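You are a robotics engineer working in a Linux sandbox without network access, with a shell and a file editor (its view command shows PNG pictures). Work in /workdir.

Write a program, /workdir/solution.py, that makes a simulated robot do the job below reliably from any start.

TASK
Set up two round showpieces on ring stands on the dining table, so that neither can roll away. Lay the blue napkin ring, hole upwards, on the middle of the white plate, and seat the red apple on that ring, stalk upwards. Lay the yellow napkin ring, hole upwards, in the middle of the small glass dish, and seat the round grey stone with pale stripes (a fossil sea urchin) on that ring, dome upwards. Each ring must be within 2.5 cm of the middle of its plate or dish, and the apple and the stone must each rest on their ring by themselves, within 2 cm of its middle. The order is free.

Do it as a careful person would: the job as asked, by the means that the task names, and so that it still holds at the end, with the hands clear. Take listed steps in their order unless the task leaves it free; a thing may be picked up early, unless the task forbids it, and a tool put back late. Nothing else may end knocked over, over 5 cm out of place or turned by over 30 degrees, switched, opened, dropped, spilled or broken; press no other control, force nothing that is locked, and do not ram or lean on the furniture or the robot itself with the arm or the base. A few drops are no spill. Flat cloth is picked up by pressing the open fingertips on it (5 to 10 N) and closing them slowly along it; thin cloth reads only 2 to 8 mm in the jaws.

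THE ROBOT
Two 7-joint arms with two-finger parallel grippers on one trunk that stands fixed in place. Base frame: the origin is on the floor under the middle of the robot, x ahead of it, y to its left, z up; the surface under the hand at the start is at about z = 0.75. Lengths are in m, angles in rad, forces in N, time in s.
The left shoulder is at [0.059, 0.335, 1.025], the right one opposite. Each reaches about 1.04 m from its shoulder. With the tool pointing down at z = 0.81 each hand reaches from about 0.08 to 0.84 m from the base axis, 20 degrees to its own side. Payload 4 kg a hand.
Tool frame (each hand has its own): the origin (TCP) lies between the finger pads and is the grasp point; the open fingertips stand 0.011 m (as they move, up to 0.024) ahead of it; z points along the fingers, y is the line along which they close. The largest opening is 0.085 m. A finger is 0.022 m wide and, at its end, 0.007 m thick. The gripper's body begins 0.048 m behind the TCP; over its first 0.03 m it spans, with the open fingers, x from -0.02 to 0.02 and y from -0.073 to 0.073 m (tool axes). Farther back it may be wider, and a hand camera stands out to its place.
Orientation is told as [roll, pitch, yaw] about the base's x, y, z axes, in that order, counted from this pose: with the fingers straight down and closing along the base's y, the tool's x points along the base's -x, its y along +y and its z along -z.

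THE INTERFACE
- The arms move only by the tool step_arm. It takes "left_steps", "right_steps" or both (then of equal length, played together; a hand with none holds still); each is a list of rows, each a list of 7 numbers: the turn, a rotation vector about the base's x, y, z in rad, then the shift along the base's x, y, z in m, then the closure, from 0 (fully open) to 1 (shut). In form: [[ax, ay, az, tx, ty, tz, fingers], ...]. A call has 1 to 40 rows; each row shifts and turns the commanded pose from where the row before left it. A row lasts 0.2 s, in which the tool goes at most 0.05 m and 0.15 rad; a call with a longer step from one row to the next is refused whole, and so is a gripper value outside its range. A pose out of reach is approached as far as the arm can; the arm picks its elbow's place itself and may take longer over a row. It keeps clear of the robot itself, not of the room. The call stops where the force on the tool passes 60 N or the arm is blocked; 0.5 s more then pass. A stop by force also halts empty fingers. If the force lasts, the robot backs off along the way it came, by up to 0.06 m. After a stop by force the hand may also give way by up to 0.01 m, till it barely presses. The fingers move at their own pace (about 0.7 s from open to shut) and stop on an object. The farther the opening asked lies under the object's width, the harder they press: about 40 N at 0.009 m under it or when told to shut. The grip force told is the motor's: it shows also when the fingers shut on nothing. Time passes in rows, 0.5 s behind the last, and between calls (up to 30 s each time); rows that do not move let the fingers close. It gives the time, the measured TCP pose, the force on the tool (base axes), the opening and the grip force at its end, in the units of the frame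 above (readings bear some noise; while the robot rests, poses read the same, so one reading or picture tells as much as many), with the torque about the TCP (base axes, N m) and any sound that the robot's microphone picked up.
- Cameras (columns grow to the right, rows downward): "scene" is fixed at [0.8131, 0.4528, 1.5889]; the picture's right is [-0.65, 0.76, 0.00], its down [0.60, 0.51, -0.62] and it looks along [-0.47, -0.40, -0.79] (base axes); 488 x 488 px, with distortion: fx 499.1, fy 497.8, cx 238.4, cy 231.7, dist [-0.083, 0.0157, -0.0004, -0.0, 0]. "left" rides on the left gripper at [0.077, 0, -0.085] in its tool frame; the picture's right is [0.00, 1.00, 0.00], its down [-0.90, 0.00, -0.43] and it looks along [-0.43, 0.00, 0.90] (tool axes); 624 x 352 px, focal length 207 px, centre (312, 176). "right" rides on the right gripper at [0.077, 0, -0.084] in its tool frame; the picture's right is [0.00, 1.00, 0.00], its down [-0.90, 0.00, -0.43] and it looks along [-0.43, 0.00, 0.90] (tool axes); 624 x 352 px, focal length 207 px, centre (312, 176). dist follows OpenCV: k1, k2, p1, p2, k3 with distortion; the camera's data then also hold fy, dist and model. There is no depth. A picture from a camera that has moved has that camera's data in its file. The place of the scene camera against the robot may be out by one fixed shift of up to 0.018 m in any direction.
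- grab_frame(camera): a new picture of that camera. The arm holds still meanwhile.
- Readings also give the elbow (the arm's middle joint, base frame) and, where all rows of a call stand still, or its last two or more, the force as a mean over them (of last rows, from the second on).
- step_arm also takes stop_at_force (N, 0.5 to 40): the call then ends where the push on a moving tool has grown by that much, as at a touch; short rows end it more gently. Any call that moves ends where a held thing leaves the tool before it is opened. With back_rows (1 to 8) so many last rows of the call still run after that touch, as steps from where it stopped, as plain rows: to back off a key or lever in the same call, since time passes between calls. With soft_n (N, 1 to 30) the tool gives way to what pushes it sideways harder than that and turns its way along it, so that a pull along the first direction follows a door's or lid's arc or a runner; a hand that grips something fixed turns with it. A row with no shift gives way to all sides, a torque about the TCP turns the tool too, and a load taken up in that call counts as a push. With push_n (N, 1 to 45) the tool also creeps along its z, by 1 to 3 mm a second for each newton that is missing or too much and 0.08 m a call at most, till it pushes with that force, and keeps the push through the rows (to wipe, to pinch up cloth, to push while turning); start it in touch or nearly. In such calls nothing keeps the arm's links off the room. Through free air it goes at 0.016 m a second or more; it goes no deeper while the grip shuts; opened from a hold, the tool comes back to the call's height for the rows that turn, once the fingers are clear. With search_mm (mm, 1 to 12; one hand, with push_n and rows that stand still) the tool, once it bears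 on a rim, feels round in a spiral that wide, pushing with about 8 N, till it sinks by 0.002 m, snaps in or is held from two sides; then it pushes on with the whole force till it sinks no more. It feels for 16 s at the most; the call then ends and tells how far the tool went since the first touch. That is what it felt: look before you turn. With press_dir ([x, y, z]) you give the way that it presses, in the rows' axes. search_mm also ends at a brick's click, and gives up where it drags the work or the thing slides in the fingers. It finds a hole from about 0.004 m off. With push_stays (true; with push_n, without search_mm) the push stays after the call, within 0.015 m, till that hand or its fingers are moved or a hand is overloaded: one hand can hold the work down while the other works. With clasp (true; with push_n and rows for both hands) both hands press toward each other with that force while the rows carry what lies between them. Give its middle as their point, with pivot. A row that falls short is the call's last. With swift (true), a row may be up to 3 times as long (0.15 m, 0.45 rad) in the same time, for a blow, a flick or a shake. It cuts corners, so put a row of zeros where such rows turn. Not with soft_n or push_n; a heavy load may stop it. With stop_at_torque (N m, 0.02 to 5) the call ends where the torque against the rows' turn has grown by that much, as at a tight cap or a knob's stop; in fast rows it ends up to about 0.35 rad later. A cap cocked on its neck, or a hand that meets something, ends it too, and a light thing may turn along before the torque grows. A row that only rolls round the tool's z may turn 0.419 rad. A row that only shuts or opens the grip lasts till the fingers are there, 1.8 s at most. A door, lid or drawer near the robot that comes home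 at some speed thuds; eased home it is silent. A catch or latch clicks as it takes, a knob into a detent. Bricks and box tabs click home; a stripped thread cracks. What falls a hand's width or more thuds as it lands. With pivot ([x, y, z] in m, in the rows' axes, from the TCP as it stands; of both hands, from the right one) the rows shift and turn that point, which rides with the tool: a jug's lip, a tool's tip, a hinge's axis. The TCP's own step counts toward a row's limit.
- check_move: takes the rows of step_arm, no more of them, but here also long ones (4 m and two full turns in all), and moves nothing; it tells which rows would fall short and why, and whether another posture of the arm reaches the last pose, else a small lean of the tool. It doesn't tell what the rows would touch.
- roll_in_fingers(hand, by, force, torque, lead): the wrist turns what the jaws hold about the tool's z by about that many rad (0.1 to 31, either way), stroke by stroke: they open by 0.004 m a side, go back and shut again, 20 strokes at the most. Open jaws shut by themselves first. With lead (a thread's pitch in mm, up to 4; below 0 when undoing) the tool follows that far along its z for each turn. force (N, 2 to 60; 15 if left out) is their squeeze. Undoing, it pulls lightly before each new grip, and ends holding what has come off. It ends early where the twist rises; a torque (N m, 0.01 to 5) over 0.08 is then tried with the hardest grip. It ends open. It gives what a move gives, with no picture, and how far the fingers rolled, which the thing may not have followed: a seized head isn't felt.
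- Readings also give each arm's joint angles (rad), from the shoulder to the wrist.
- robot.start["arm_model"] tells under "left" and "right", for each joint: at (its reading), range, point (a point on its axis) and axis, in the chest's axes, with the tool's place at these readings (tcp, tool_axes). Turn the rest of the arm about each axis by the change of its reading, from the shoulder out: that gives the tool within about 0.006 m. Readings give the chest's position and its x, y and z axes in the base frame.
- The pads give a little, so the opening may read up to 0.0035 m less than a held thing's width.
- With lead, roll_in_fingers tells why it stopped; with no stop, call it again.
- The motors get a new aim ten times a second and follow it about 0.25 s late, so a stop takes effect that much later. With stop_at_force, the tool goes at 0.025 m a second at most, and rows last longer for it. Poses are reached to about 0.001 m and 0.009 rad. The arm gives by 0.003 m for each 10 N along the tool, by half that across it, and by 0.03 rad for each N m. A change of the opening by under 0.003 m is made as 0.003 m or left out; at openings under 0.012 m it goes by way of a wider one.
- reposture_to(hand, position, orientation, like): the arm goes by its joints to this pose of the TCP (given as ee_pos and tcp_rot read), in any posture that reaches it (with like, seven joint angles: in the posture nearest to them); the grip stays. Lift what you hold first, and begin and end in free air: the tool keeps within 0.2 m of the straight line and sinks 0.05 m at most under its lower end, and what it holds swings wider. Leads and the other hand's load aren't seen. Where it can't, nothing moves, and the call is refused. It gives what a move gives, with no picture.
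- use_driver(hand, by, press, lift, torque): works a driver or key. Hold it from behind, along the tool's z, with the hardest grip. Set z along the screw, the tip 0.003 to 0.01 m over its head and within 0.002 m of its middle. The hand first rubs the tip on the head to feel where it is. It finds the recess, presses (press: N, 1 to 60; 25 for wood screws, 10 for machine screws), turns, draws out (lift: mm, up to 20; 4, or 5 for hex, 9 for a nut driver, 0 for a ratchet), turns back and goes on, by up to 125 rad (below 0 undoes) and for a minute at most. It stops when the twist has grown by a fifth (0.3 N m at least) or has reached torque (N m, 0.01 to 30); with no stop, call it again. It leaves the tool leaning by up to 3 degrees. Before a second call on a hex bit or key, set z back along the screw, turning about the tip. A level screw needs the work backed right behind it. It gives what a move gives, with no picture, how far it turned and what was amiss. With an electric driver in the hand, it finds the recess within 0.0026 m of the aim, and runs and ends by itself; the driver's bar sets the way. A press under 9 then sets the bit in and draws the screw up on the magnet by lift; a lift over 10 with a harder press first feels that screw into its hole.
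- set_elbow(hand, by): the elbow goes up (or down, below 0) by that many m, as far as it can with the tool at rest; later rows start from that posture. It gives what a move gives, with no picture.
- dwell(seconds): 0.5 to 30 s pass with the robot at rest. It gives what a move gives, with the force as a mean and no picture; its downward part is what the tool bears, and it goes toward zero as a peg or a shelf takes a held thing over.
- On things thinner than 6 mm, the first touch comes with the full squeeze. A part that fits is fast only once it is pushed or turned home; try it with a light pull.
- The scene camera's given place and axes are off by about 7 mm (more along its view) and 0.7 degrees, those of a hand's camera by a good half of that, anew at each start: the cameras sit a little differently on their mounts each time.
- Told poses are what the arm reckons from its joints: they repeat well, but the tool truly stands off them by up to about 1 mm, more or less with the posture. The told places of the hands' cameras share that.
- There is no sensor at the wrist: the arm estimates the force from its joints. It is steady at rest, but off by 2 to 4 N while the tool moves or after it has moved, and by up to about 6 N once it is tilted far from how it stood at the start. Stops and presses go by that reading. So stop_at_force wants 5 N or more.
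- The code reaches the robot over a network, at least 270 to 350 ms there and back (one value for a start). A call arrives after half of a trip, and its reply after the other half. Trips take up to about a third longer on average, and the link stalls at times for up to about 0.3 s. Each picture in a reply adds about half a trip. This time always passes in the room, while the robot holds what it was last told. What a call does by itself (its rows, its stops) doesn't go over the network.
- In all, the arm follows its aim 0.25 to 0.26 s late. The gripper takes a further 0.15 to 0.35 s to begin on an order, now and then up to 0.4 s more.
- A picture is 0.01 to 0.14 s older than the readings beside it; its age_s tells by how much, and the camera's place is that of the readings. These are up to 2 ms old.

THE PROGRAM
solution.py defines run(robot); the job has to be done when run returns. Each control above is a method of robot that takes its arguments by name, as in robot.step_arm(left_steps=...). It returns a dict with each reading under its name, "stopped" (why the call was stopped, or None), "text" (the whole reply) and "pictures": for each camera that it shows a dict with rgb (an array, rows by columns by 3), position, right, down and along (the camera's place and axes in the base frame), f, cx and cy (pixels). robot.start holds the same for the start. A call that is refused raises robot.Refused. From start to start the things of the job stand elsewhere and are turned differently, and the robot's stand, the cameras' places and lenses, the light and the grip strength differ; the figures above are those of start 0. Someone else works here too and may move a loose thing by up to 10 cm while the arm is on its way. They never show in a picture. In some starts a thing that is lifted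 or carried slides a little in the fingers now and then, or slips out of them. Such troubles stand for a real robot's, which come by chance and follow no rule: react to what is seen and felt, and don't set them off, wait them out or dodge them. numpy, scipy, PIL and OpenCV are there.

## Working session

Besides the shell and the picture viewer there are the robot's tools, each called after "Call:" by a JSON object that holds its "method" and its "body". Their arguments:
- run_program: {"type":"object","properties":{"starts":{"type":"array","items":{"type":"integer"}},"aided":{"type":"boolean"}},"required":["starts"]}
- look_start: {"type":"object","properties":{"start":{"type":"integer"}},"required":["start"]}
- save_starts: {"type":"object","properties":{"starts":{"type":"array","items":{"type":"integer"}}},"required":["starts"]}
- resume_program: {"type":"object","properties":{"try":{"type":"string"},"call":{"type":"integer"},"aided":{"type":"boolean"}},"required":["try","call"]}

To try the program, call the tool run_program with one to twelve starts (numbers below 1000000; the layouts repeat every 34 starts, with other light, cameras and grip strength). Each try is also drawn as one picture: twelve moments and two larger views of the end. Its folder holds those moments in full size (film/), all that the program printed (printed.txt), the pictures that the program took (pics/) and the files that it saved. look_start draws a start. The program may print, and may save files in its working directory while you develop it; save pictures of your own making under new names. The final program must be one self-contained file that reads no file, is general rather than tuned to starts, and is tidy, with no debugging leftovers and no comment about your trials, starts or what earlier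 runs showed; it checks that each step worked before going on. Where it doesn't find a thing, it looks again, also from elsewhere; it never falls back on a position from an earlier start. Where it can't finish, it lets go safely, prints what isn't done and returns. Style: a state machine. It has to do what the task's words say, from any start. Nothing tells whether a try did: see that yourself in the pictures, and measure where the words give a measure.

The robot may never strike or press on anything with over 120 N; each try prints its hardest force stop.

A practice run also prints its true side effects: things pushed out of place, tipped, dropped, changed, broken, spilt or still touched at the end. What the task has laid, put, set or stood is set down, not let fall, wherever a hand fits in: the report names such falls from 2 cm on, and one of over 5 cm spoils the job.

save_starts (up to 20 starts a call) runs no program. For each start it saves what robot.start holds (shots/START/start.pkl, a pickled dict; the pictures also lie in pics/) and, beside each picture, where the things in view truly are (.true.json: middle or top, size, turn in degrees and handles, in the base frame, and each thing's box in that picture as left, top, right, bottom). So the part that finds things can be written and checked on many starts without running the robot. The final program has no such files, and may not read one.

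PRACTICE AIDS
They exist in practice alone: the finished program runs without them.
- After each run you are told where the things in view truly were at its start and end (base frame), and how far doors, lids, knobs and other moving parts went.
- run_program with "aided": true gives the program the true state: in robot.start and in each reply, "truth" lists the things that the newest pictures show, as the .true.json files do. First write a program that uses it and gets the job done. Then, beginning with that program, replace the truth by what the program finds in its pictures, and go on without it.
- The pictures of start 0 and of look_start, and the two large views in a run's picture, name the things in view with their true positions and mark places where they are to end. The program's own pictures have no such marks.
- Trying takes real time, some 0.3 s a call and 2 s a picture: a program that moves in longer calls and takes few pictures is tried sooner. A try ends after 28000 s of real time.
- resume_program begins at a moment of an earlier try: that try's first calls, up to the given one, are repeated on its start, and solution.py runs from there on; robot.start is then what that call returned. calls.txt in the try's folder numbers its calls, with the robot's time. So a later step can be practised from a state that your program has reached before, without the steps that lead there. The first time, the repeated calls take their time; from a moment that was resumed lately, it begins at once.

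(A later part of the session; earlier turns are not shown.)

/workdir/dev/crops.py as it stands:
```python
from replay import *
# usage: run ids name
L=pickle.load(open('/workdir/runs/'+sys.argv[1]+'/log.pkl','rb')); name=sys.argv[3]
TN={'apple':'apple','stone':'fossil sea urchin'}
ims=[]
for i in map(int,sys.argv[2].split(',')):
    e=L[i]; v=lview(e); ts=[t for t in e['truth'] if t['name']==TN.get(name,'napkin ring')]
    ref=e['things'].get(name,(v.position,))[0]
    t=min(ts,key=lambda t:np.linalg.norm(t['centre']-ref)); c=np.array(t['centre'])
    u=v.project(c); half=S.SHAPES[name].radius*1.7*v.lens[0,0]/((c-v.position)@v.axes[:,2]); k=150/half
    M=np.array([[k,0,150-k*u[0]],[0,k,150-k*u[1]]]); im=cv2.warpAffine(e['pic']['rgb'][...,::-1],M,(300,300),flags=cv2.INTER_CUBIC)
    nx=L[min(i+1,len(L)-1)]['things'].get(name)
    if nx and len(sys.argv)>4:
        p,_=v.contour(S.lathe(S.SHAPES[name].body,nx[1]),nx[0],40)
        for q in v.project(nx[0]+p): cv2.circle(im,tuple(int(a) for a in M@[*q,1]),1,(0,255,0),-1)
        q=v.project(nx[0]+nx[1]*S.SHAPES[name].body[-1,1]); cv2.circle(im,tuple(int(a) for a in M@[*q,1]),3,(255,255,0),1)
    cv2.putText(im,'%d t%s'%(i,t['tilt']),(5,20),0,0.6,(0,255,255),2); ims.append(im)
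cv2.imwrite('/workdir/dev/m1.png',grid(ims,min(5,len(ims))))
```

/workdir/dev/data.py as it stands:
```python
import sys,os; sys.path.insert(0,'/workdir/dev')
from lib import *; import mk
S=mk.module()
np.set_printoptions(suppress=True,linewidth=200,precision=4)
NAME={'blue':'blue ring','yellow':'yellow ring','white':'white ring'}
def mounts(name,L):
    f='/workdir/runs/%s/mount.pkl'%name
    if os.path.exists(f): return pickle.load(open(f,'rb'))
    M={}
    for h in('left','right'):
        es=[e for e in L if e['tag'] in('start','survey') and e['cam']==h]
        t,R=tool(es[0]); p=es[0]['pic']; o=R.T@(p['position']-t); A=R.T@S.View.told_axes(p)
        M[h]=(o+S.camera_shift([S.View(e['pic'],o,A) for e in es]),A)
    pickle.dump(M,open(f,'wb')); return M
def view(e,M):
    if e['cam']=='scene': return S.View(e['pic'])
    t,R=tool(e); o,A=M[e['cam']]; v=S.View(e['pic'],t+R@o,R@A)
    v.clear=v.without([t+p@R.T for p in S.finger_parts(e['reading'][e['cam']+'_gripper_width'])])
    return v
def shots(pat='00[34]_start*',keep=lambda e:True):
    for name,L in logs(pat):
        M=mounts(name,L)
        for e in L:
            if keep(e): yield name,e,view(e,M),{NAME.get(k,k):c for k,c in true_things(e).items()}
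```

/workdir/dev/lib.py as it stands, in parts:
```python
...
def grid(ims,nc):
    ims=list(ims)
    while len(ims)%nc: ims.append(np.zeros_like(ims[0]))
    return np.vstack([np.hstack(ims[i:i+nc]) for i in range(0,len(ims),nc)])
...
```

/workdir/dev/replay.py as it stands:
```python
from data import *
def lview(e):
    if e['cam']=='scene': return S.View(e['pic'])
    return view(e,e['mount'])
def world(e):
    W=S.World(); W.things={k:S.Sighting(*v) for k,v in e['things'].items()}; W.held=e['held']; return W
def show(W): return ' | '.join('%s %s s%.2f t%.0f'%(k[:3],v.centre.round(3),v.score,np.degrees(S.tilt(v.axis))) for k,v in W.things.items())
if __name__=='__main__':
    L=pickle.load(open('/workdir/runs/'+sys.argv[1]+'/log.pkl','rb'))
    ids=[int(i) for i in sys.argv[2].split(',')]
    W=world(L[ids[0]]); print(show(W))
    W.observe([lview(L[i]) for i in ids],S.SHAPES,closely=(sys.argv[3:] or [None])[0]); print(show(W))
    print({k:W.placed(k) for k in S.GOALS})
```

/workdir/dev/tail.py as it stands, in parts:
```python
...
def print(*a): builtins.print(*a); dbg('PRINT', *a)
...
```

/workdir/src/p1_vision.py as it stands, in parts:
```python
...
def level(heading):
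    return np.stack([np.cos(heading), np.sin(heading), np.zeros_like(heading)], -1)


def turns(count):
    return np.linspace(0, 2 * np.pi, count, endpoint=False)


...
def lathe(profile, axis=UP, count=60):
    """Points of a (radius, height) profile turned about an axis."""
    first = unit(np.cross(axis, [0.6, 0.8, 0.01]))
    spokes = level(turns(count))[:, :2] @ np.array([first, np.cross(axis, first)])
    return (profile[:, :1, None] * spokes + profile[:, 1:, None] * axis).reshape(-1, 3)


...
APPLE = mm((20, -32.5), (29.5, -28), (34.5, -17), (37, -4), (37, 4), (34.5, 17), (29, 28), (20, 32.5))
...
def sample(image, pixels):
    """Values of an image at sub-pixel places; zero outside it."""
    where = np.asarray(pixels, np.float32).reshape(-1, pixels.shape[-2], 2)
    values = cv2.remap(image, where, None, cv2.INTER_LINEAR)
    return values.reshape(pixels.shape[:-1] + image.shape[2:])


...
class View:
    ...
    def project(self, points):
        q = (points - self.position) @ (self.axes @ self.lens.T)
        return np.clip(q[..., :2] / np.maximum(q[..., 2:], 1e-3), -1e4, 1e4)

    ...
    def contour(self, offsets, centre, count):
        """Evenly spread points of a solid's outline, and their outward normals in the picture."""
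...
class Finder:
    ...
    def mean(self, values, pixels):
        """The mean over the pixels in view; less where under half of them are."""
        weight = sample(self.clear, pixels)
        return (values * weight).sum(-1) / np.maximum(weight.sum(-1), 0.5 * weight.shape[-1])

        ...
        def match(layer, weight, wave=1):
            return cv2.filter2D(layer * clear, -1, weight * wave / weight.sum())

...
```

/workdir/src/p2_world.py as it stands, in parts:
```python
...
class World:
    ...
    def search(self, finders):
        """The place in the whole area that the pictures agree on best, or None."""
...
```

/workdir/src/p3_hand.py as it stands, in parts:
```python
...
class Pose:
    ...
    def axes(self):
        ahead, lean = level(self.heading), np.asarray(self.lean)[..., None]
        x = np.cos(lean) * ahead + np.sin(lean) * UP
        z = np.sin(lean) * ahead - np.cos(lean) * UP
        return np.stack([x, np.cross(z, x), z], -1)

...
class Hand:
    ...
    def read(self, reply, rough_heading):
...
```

```bash
cd /workdir && cat > dev/trace.py <<'E'
import sys,re
d,pat=sys.argv[1],sys.argv[2]; n=int(sys.argv[3]) if len(sys.argv)>3 else 60; key=sys.argv[4] if len(sys.argv)>4 else None
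t=open('/workdir/runs/%s/out.txt'%d).read().split('\n')
i=next(i for i,l in enumerate(t) if re.search(pat,l)); out=[]
for l in t[i:]:
    if l.startswith('   ') and 'stopped' not in l or l.isupper() and ' ' not in l and l not in('SEARCH','REVIEW'): continue
    if key and ' obs ' in l:
        parts=re.split(r' \| |(?<=\ds) ',l); l=parts[0]+' '+' | '.join(p for p in parts[1:] if re.match(key,p))
    out.append(re.sub(r' +',' ',l)[:170])
print('\n'.join(out[:n]))
E
for s in 8 11 13; do python3 dev/trace.py 012_start$s "DROP stone" 12 'stone|yel'; echo; done; python3 dev/trace.py 012_start10 "DROP apple" 70 apple
```

```text
PRINT FORCED DROP stone [0.636 0.14 0.822]
PRINT CARRY: nothing is left between the fingers
 #82 obs 0.4s yellow:[0.663 0.133 0.768] s0.87 t0 e[ 0 -1 1]/0
SEARCH
 #85 obs 1.1s 
 #87 obs 0.6s 
 #89 obs 0.8s 
 #91 obs 0.5s 
 #93 obs 0.4s 
 #95 obs 0.5s 
 #97 obs 0.4s 
 #99 obs 0.6s 

PRINT FORCED DROP stone [0.607 0.175 0.822]
PRINT CARRY: nothing is left between the fingers
 #76 obs 0.2s yellow:[0.65 0.188 0.768] s0.86 t0 e[0 1 1]/0
SEARCH
 #79 obs 1.5s 
 #81 obs 0.6s 
 #83 obs 0.8s 
 #85 obs 0.7s 
 #87 obs 0.6s 
 #89 obs 0.9s 
 #91 obs 0.7s 
 #93 obs 0.5s 

PRINT FORCED DROP stone [0.673 0.089 0.82 ]
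PRINT CARRY: nothing is left between the fingers
 #96 obs 0.2s yellow:[0.692 0.13 0.767] s0.82 t0 e[1 0 0]/0
SEARCH
 #99 obs 1.8s 
 #101 obs 0.8s 
 #103 obs 0.8s 
 #105 obs 0.7s 
 #107 obs 0.4s 
 #109 obs 0.6s 
 #111 obs 0.5s 
 #113 obs 0.6s 

PRINT FORCED DROP apple [0.553 0.09 0.834]
PRINT CARRY: nothing is left between the fingers
 #27 obs 0.2s apple:[0.529 0.122 0.787] s0.74 t90 e[3 2 0]/83
 plan apple -> [0.58 0.26 0.75] left pick [ 24. -35.] place [-20. 55.]
 #28 obs 0.2s apple:[0.531 0.121 0.789] s0.83 t64 e[5 1 2]/83
 plan apple -> [0.58 0.26 0.75] left pick [-60. -15.] place [-8. 50.]
 #29 obs 0.1s apple:[0.53 0.121 0.787] s0.73 t90 e[4 1 0]/83
 plan apple -> [0.42 0.22 0.75] left pick [12. 55.] place [-18. -35.]
 #30 obs 0.4s apple:[0.526 0.121 0.799] s0.82 t0 e[ 0 1 12]/83
 plan apple -> blue ring left pick [-25. 10.] place [-41. 10.]
 #31 obs 0.1s apple:[0.529 0.122 0.787] s0.76 t90 e[3 2 0]/83
 plan apple -> [0.42 0.22 0.75] left pick [24. 55.] place [-18. -35.]
 #32 obs 0.1s apple:[0.526 0.12 0.798] s0.83 t0 e[ 0 0 11]/83
 plan apple -> blue ring left pick [-25. 10.] place [-41. 10.]
 #33 obs 0.1s apple:[0.529 0.122 0.787] s0.77 t90 e[3 2 0]/83
 plan apple -> [0.42 0.22 0.75] left pick [11. 55.] place [-18. -35.]
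 #34 obs 0.4s apple:[0.527 0.121 0.798] s0.82 t0 e[ 1 1 11]/83
 plan apple -> blue ring left pick [-25. 10.] place [-41. 10.]
 #35 obs 0.1s apple:[0.527 0.122 0.787] s0.76 t90 e[1 2 0]/83
 plan apple -> [0.42 0.22 0.75] left pick [23. 55.] place [-18. -35.]
 #36 obs 0.4s apple:[0.526 0.12 0.799] s0.82 t0 e[ 0 0 12]/83
 plan apple -> blue ring left pick [-25. 10.] place [-41. 10.]
 #37 obs 0.1s apple:[0.529 0.121 0.787] s0.76 t90 e[3 1 0]/83
 plan apple -> [0.42 0.22 0.75] left pick [23. 55.] place [-18. -35.]
 #38 obs 0.4s apple:[0.527 0.121 0.798] s0.82 t0 e[ 1 1 11]/83
 plan apple -> blue ring left pick [-25. 10.] place [-41. 10.]
 #39 obs 0.1s apple:[0.528 0.122 0.787] s0.77 t90 e[2 2 0]/83
 plan apple -> [0.42 0.22 0.75] left pick [23. 55.] place [-18. -35.]
 #40 obs 0.4s apple:[0.527 0.12 0.798] s0.82 t0 e[ 1 0 11]/83
 plan apple -> blue ring left pick [-25. 10.] place [-41. 10.]
 #41 obs 0.1s apple:[0.529 0.121 0.787] s0.76 t90 e[3 1 0]/83
 plan apple -> [0.42 0.22 0.75] left pick [23. 55.] place [-18. -35.]
 #42 obs 0.1s apple:[0.527 0.121 0.797] s0.81 t0 e[ 1 1 10]/83
 plan apple -> blue ring left pick [-25. 10.] place [-41. 10.]
 #43 obs 0.1s apple:[0.529 0.121 0.787] s0.78 t90 e[3 1 0]/83
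 plan apple -> [0.58 0.26 0.75] left pick [ 11. -35.] place [-20. 55.]
 #44 obs 0.2s apple:[0.533 0.122 0.788] s0.82 t106 e[7 2 1]/83
 plan apple -> [0.58 0.26 0.75] left pick [ 24. -35.] place [-20. 55.]
 #45 obs 0.1s apple:[0.532 0.121 0.789] s0.83 t64 e[6 1 2]/83
 plan apple -> [0.58 0.26 0.75] left pick [-60. -20.] place [-8. 45.]
 #46 obs 0.1s apple:[0.53 0.122 0.787] s0.76 t90 e[4 2 0]/83
 plan apple -> [0.42 0.22 0.75] left pick [12. 55.] place [-18. -35.]
 #47 obs 0.4s apple:[0.526 0.121 0.799] s0.82 t0 e[ 0 1 12]/83
 plan apple -> blue ring left pick [-25. 10.] place [-41. 10.]
 #48 obs 0.1s apple:[0.529 0.121 0.787] s0.75 t83 e[3 1 0]/83
 plan apple -> [0.42 0.22 0.75] left pick [23. 50.] place [-18. -30.]
 #49 obs 0.1s apple:[0.528 0.121 0.799] s0.82 t0 e[ 2 1 12]/83
 plan apple -> blue ring left pick [-25. 10.] place [-41. 10.]
 #50 obs 0.1s apple:[0.527 0.122 0.787] s0.76 t90 e[1 2 0]/83
 plan apple -> [0.58 0.26 0.75] left pick [ 23. -35.] place [-20. 55.]
 #51 obs 0.2s apple:[0.531 0.121 0.789] s0.83 t64 e[5 1 2]/83
 plan apple -> [0.58 0.26 0.75] left pick [-61. -20.] place [-8. 45.]
 #52 obs 0.1s apple:[0.53 0.12 0.787] s0.75 t90 e[4 0 0]/83
 plan apple -> [0.58 0.26 0.75] left pick [ 11. -35.] place [-20. 55.]
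 #53 obs 0.1s apple:[0.532 0.122 0.788] s0.83 t106 e[6 2 1]/83
 plan apple -> [0.58 0.26 0.75] left pick [ 24. -35.] place [-20. 55.]
 #54 obs 0.1s apple:[0.533 0.123 0.788] s0.82 t106 e[7 3 1]/83
 #55 obs 0.0s apple:[0.531 0.122 0.787] s0.77 t92 e[5 2 0]/83
 #56 obs 0.1s apple:[0.53 0.122 0.787] s0.58 t92 e[4 2 0]/83
 #57 in hand [-3.9 0.7 8.2] apple:[0.53 0.119 0.786] s0.52 t92 e[ 3 1 -1]/83
 #58 in hand [-3. 0.2 6.9] apple:[0.579 0.261 0.814] s0.72 t8 e[1 0 6]/170
 #58 obs 0.4s 
 254.4 l n20 [0.5766 0.2623 0.7956] err [ 0.2 0.7 14.3] F [-1.6, 0.7, 2.1] w 0.072 29.2 stopped in row 8 (left hand): the force on the tool changed by as much as was aske
 #59 in hand [-2.6 0.6 5. ] apple:[0.579 0.261 0.791] s0.72 t8 e[0 0 7]/171
 #59 obs 0.3s 
 #60 obs 0.1s apple:[0.575 0.269 0.783] s0.76 t179 e[0 1 1]/176
 plan apple -> [0.58 0.26 0.75] left pick [-43. -35.] place [-20. 55.]
 #61 obs 0.0s apple:[0.575 0.268 0.784] s0.80 t177 e[0 0 2]/176
 #62 obs 0.1s apple:[0.578 0.266 0.788] s0.81 t0 e[ 3 -2 6]/176
 plan apple -> blue ring left pick [-8. 10.] place [-41. 10.]
```

```bash
cd /workdir && python3 - <<'E'
import subprocess,cv2,numpy as np
rows=[]
for run,ids,n in (('012_start8','82,83,86,88,90','stone'),('012_start11','76,77,80,82,84','stone'),('012_start13','96,97,98,100,102','stone'),('012_start10','27,28,29,30,32','apple')):
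    r=subprocess.run(['python3','dev/crops.py',run,ids,n],capture_output=True,text=True); print(r.stderr[-200:])
    rows.append(cv2.imread('dev/m1.png'))
cv2.imwrite('dev/m1.png',np.vstack(rows))
E
```

```text
(no output)
```

View /workdir/dev/m1.png

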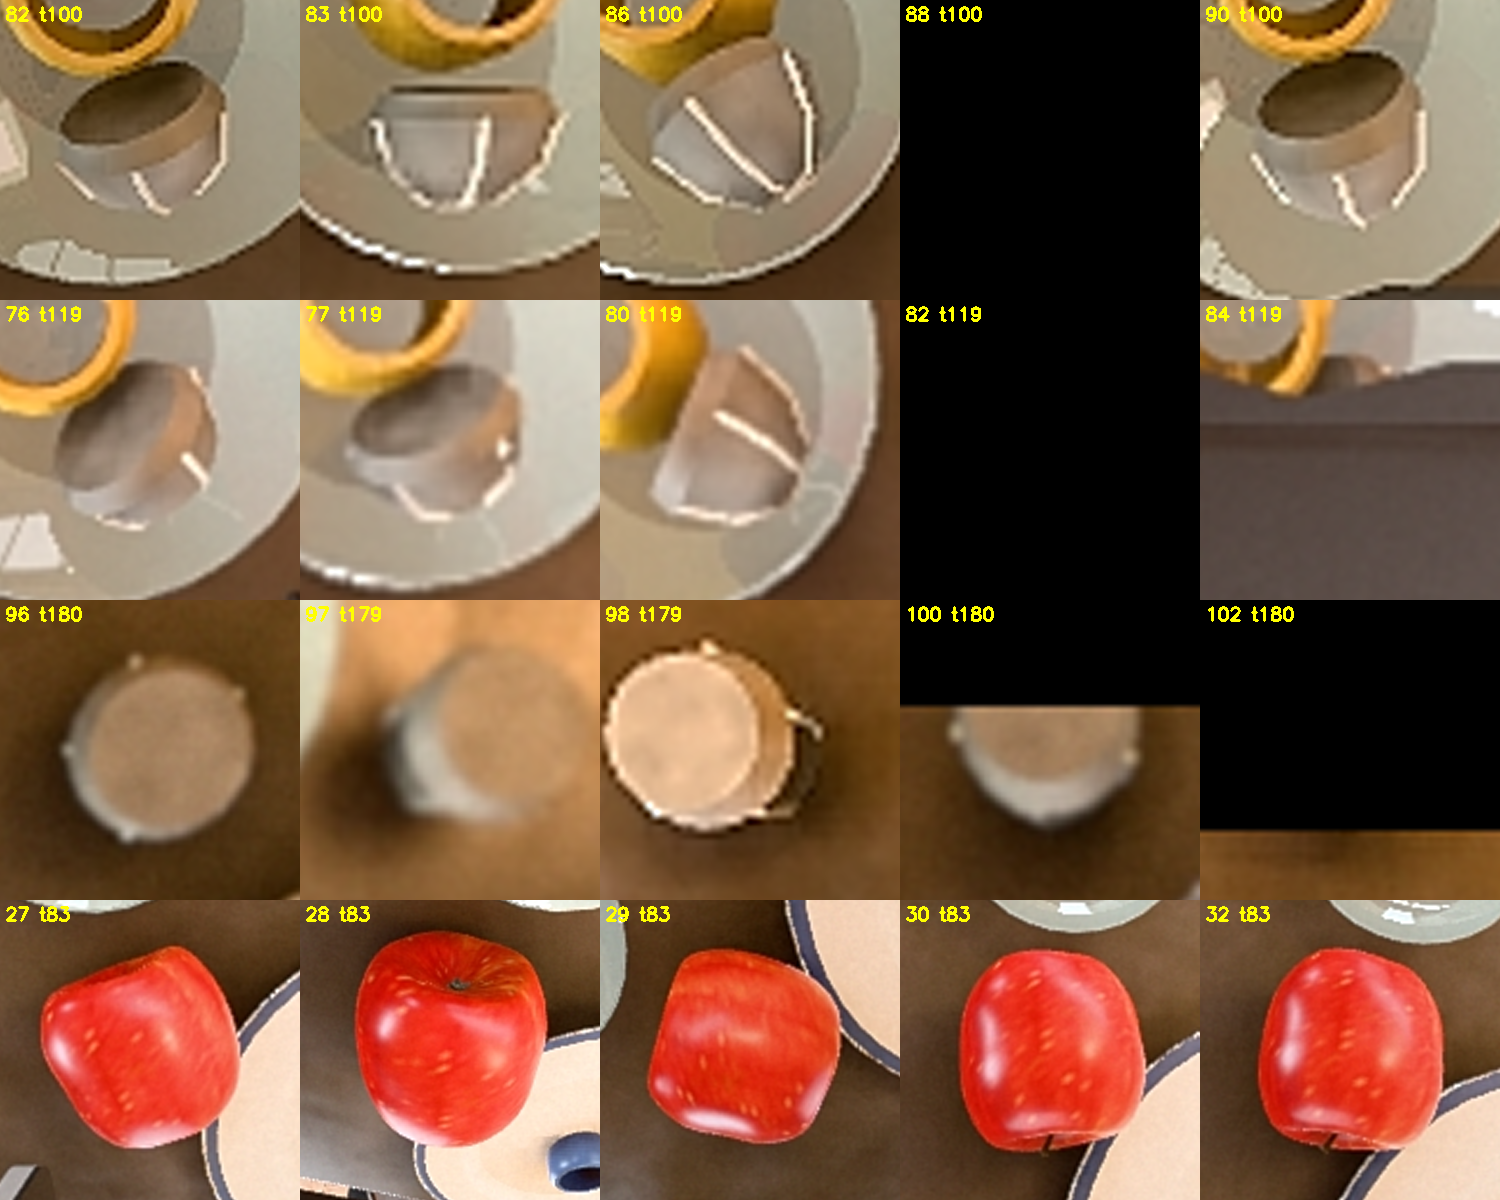

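```bash
cd /workdir && python3 - <<'E'
import pickle
L=pickle.load(open('runs/012_start10/log.pkl','rb'))
for i in (27,60):
  for t in L[i]['truth']:
    if t['name'] in('apple',): print(t)
L=pickle.load(open('runs/012_start8/log.pkl','rb'))
for t in L[82]['truth']:
    if 'foss' in t['name']: print(t)
E
grep -h -A14 "FORCED DROP" runs/012_start{8,11,13,14,15}/out.txt | grep -E "DROP|obs" | sed -E 's/ +/ /g' | awk '/DROP/{n=$4; printf "\n%s %s %s %s %s %s -> ",$4,$5,$6,$7,$8,$9; f=1; next} f{ if (match($0,n":[^|]*")) printf "%s", substr($0,RSTART,RLENGTH); f=0}'; du -sh runs; df -h /workdir | tail -1
```

```text
{'name': 'apple', 'centre': [0.526, 0.12, 0.787], 'size': [0.075, 0.075, 0.065], 'yaw': 108.0, 'tilt': 83, 'foot_top_z': [0.738, 0.835]}
{'name': 'apple', 'centre': [0.575, 0.268, 0.782], 'size': [0.075, 0.075, 0.065], 'yaw': 58.0, 'tilt': 176, 'foot_top_z': [0.746, 0.819]}
{'name': 'fossil sea urchin', 'centre': [0.619, 0.135, 0.773], 'size': [0.042, 0.042, 0.027], 'yaw': 94.0, 'tilt': 100, 'foot_top_z': [0.747, 0.799]}

blue ring [ 0.428 -0.111 0.813] -> blue:[ 0.43 -0.092 0.783] s0.76 t0 e[0 2 3]/13
apple [0.535 0.083 0.835]   -> apple:[0.552 0.103 0.782] s0.83 t0 e[ 1 -1 -1]/0 
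apple [0.434 0.04 0.835]   -> apple:[0.451 0.033 0.795] s0.83 t0 e[ 0 -3 4]/10 
yellow ring [0.583 0.177 0.823]  -> yellow:[0.573 0.18 0.763] s0.89 t0 e[ 0 -1 0]/0
stone [0.636 0.14 0.822]   -> 
blue ring [ 0.435 -0.12 0.812] -> blue:[ 0.431 -0.127 0.763] s0.88 t0 e[-1 0 0]/0
apple [0.478 0.107 0.835]   -> apple:[0.472 0.096 0.797] s0.75 t0 e[ 1 2 -1]/40 
apple [0.438 0.048 0.837]   -> apple:[0.413 0.085 0.798] s0.74 t0 e[1 0 2]/62
yellow ring [0.565 0.234 0.823]  -> yellow:[0.552 0.247 0.763] s0.89 t0 e[-1 2 0]/0
stone [0.607 0.175 0.822]   -> 
blue ring [ 0.478 -0.132 0.812] -> blue:[ 0.482 -0.15 0.763] s0.87 t0 e[ 0 -1 0]/0
apple [0.491 0.002 0.835]   -> apple:[0.47 0.014 0.79 ] s0.71 t0 e[ 1 -1 1]/4 
apple [0.486 0.149 0.836]   -> apple:[0.474 0.166 0.782] s0.79 t0 e[ 1 -1 -1]/0 
yellow ring [0.63 0.174 0.823]  -> yellow:[0.619 0.189 0.763] s0.86 t0 e[ 1 -1 0]/0
stone [0.673 0.089 0.82 ]  -> 
blue ring [ 0.438 -0.206 0.813] -> blue:[ 0.448 -0.22 0.763] s0.88 t0 e[1 1 0]/0
apple [0.466 0.054 0.837]   -> apple:[0.433 0.037 0.794] s0.72 t0 e[4 1 1]/79 
apple [0.499 0.168 0.833]   -> apple:[0.518 0.172 0.782] s0.77 t0 e[ 2 1 -1]/0
yellow ring [0.487 0.222 0.823]  -> yellow:[0.476 0.232 0.763] s0.85 t0 e[1 1 0]/0
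stone [0.624 0.091 0.822]   -> stone:[ 0.645 -0.039 0.764] s0.81 t0 e[2 2 0]/0 
blue ring [ 0.442 -0.242 0.813] -> blue:[ 0.442 -0.253 0.763] s0.88 t0 e[0 2 0]/0
apple [0.535 0.085 0.835]   -> apple:[0.555 0.092 0.802] s0.80 t0 e[ 1 -5 11]/29 
apple [0.537 0.193 0.835]   -> apple:[0.531 0.179 0.782] s0.79 t0 e[ 2 2 -1]/0 
yellow ring [0.581 0.176 0.823]  -> yellow:[0.57 0.184 0.763] s0.90 t0 e[0 0 0]/0
stone [0.654 0.02 0.822]   -> stone:[ 0.65 -0.023 0.764] s0.82 t0 e[0 1 0]/02.5G	runs
/dev/vda        252G  4.0G   78G   5% /
```

```bash
cd /workdir && cat > dev/t_aprof.py <<'E'
from replay import *
from scipy.optimize import least_squares
L=pickle.load(open('/workdir/runs/012_start10/log.pkl','rb'))
obs=[]
for i,up in [(i,0) for i in (27,28,29,30,32,34,44,45,46,47,51,54)]+[(i,1) for i in (14,15,16,17)]:
    e=L[i]; v=lview(e); t=[t for t in e['truth'] if t['name']=='apple']
    if not t: continue
    c=np.array(t[0]['centre']); m=(v.colours['red']>0.5).astype(np.uint8)
    n,lab=cv2.connectedComponents(m); u=v.project(c).astype(int)
    if not(0<=u[0]<624 and 0<=u[1]<352): continue
    k=np.bincount(lab[max(0,u[1]-10):u[1]+10,max(0,u[0]-10):u[0]+10].ravel()); k[0]=0
    P=np.argwhere(lab==k.argmax())[:,::-1].astype(np.float32)
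    if S.sample(v.clear,v.project(c+S.lathe(S.APPLE))).min()<1: continue
    D=S.level(S.turns(48))[:,:2]; obs.append((v,c,up,D,(P@D.T).max(0)+0.5)); 
Z=np.array([-32.5,-30,-26,-20,-12,-4,4,12,20,26,30,32.5])
def res(p):
    prof=np.c_[p[2:14],Z]/1000; out=[]
    for k,(v,c,up,D,h) in enumerate(obs):
        ax=S.UP if up else np.sin(p[1])*S.level(np.array(p[0]))+np.cos(p[1])*S.UP
        q=v.project(c+S.lathe(prof,ax,90))+p[14+2*k:16+2*k]
        out.append((q@D.T).max(0)-h)
    return np.r_[np.concatenate(out),0.05*(p[2:14]-r0),0.2*p[14:]]
r0=np.interp(Z,S.APPLE[:,1]*1000,S.APPLE[:,0]*1000)
r=least_squares(res,np.r_[np.radians(200),np.radians(83),r0,np.zeros(2*len(obs))],loss='soft_l1',diff_step=None,x_scale=np.r_[0.05,0.05,np.ones(12+2*len(obs))])
print(len(obs),np.degrees(r.x[:2]),np.c_[Z,r.x[2:14],r0].round(1),np.abs(r.fun).mean())
E
python3 dev/t_aprof.py
```

```text
12 [196.4655  81.4589] [[-32.5  30.1  20. ]
 [-30.   31.8  25.3]
 [-26.   34.6  30.4]
 [-20.   33.1  33.1]
 [-12.   35.5  35.5]
 [ -4.   39.3  37. ]
 [  4.   37.   37. ]
 [ 12.   37.2  35.5]
 [ 20.   34.6  33. ]
 [ 26.   30.6  30. ]
 [ 30.   26.4  25. ]
 [ 32.5  22.9  20. ]] 0.8071885819920267
```

```bash
cd /workdir && sed -i 's/+\[(i,1) for i in (14,15,16,17)\]//' dev/t_aprof.py && cat >> dev/t_aprof.py <<'E'
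print(np.abs(r.fun[:48*len(obs)]).reshape(len(obs),-1).mean(1).round(2), r.x[14:].round(1))
ims=[]
for k,(v,c,up,D,h) in enumerate(obs[:10]):
    p=r.x; ax=np.sin(p[1])*S.level(np.array(p[0]))+np.cos(p[1])*S.UP
    u=v.project(c); half=0.05*v.lens[0,0]/((c-v.position)@v.axes[:,2]); kk=150/half
    M=np.array([[kk,0,150-kk*u[0]],[0,kk,150-kk*u[1]]]); im=cv2.warpAffine((np.dstack([v.colours['red']]*3)*150).astype(np.uint8),M,(300,300))
    for prof,col in((np.c_[p[2:14],Z]/1000,(0,255,0)),(S.APPLE,(0,0,255))):
        pp,_=v.contour(S.lathe(prof,ax),c,50)
        for q in v.project(c+pp)+p[14+2*k:16+2*k]: cv2.circle(im,tuple(int(a) for a in M@[*q,1]),1,col,-1)
    q=v.project(c+0.03*ax); cv2.circle(im,tuple(int(a) for a in M@[*q,1]),4,(255,0,0),-1)
    ims.append(im)
cv2.imwrite('/workdir/dev/m1.png',grid(ims,5))
E
python3 dev/t_aprof.py
```

```text
12 [196.4655  81.4589] [[-32.5  30.1  20. ]
 [-30.   31.8  25.3]
 [-26.   34.6  30.4]
 [-20.   33.1  33.1]
 [-12.   35.5  35.5]
 [ -4.   39.3  37. ]
 [  4.   37.   37. ]
 [ 12.   37.2  35.5]
 [ 20.   34.6  33. ]
 [ 26.   30.6  30. ]
 [ 30.   26.4  25. ]
 [ 32.5  22.9  20. ]] 0.8071885819920267
[0.85 0.81 0.83 0.78 0.86 0.8  0.89 0.86 0.84 0.81 0.88 0.93] [-1.5 -0.9 -0.7 -1.8 -1.9  0.5 -1.   0.9 -1.   0.8 -1.3  0.3 -0.6 -1.3 -0.3 -1.8 -1.7  0.1 -1.1  0.6 -0.1 -1.4 -1.  -2.3]
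```

View /workdir/dev/m1.png

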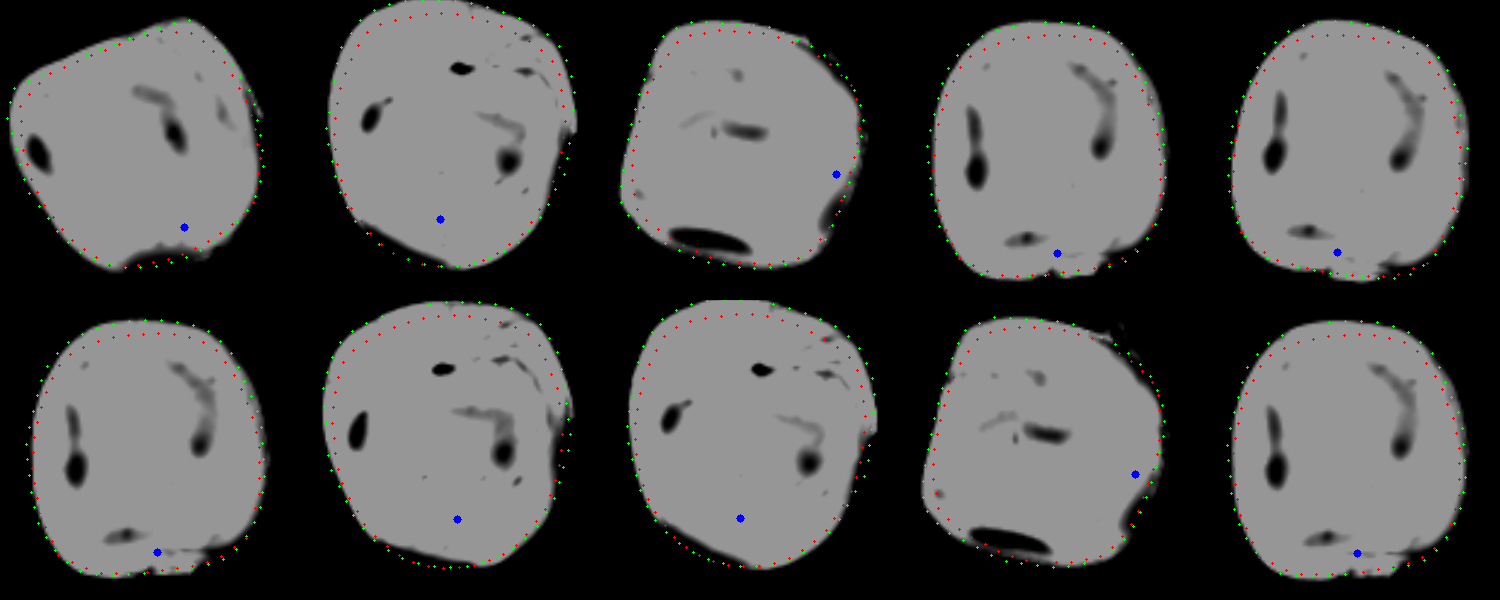

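```bash
cd /workdir && cat > dev/t_aprof.py <<'E'
from replay import *
from scipy.optimize import least_squares
obs=[]
def add(run,ids,g):
    L=pickle.load(open('/workdir/runs/%s/log.pkl'%run,'rb'))
    for i in ids:
        e=L[i]; v=lview(e); t=[t for t in e['truth'] if t['name']=='apple']
        c=np.array(t[0]['centre'])
        if S.sample(v.clear,v.project(c+1.1*S.lathe(S.APPLE))).min()<1: continue
        # radial edge positions of the redness
        u=v.project(c); D=S.level(S.turns(72))[:,:2]; R=0.037*v.lens[0,0]/((c-v.position)@v.axes[:,2]); rr=np.arange(0.6*R,1.6*R,0.25)
        a=S.sample(v.tones[...,1].copy(),u+D[:,None]*rr[:,None]); g_=a[:,:-4]-a[:,4:]; P=u+D*rr[2:-2][g_.argmax(1)][:,None]
        obs.append((v,c,g,u,D,rr[2:-2][g_.argmax(1)],t[0]['tilt']))
add('012_start10',(27,28,29,30,32,34,46,47),0); add('011_start9',(21,22,24,25,32,33,34),1); add('011_start4',(19,20,23,24),1); add('012_start10',(60,61,62),2)
ANG=np.radians([-68,-58,-48,-38,-25,-10,5,20,35,45,55,65]); n=len(ANG)
def outline(q,u,D):
    h=cv2.convexHull(q.astype(np.float32),returnPoints=False).ravel(); a=q[h]-u; b=np.roll(a,-1,0); nrm=(b-a)[:,::-1]*[1,-1]; d=(nrm*a).sum(1); k=D@nrm.T/d
    return 1/k.max(1)
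def prof(p): return np.c_[p[2:2+n]*np.cos(ANG),p[2:2+n]*np.sin(ANG)]/1000
def axis(p,g): return [np.sin(p[1])*S.level(np.array(p[0]))+np.cos(p[1])*S.UP,S.UP,-S.UP][g]
def res(p):
    out=[outline(v.project(c+S.lathe(prof(p),axis(p,g),90))+p[2+n+2*k:4+n+2*k],u,D)-r for k,(v,c,g,u,D,r,t) in enumerate(obs)]
    return np.r_[np.concatenate(out),0.3*np.diff(p[2:2+n],2),2*p[2+n:]]
r=least_squares(res,np.r_[np.radians(200),np.radians(83),np.full(n,38.),np.zeros(2*len(obs))],loss='soft_l1',f_scale=0.7,x_scale=np.r_[0.05,0.05,np.ones(n+2*len(obs))],max_nfev=25)
print(len(obs),np.degrees(r.x[:2]),(1000*prof(r.x)).round(1).tolist())
print([o[2] for o in obs],np.abs(r.fun[:72*len(obs)]).reshape(len(obs),-1).mean(1).round(2), r.x[2+n:].round(1))
ims=[]
for k,(v,c,g,u,D,rr,t) in list(enumerate(obs))[::2][:10]:
    p=r.x; half=0.05*v.lens[0,0]/((c-v.position)@v.axes[:,2]); kk=150/half
    M=np.array([[kk,0,150-kk*u[0]],[0,kk,150-kk*u[1]]]); im=cv2.warpAffine(np.dstack([v.tones[...,0]]*3).clip(0,255).astype(np.uint8),M,(300,300))
    for q in u+D*rr[:,None]: cv2.circle(im,tuple(int(a) for a in M@[*q,1]),1,(0,0,255),-1)
    pp,_=v.contour(S.lathe(prof(p),axis(p,g)),c,50)
    for q in v.project(c+pp)+p[2+n+2*k:4+n+2*k]: cv2.circle(im,tuple(int(a) for a in M@[*q,1]),1,(0,255,0),-1)
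    ims.append(im)
cv2.imwrite('/workdir/dev/m1.png',grid(ims,5))
E
python3 dev/t_aprof.py
```

```text
22 [195.7572  79.4939] [[14.6, -36.3], [21.9, -35.1], [29.9, -33.3], [34.3, -26.8], [36.5, -17.0], [37.4, -6.6], [37.2, 3.3], [35.4, 12.9], [31.2, 21.8], [27.5, 27.5], [21.4, 30.6], [15.2, 32.5]]
[0, 0, 0, 0, 0, 0, 0, 0, 1, 1, 1, 1, 1, 1, 1, 1, 1, 1, 1, 2, 2, 2] [1.64 2.9  2.63 1.32 1.27 1.47 2.57 1.31 0.69 0.86 0.54 0.58 1.7  1.38 1.45 1.61 1.65 1.31 1.56 1.83 0.93 1.47] [-1.   0.2 -0.3  0.1 -0.1 -0.1 -0.2  1.7 -0.2  2.4 -0.3  1.1  0.2  0.1 -0.2  1.6 -0.1  1.3 -0.2  1.2  0.5  1.5 -0.2  0.6  0.2 -1.2  0.  -0.4  0.3 -0.6  2.   1.8  2.   1.1  1.9  0.4  2.   1.4  0.3
  0.1 -0.9 -3.8 -1.6 -1.9]
```

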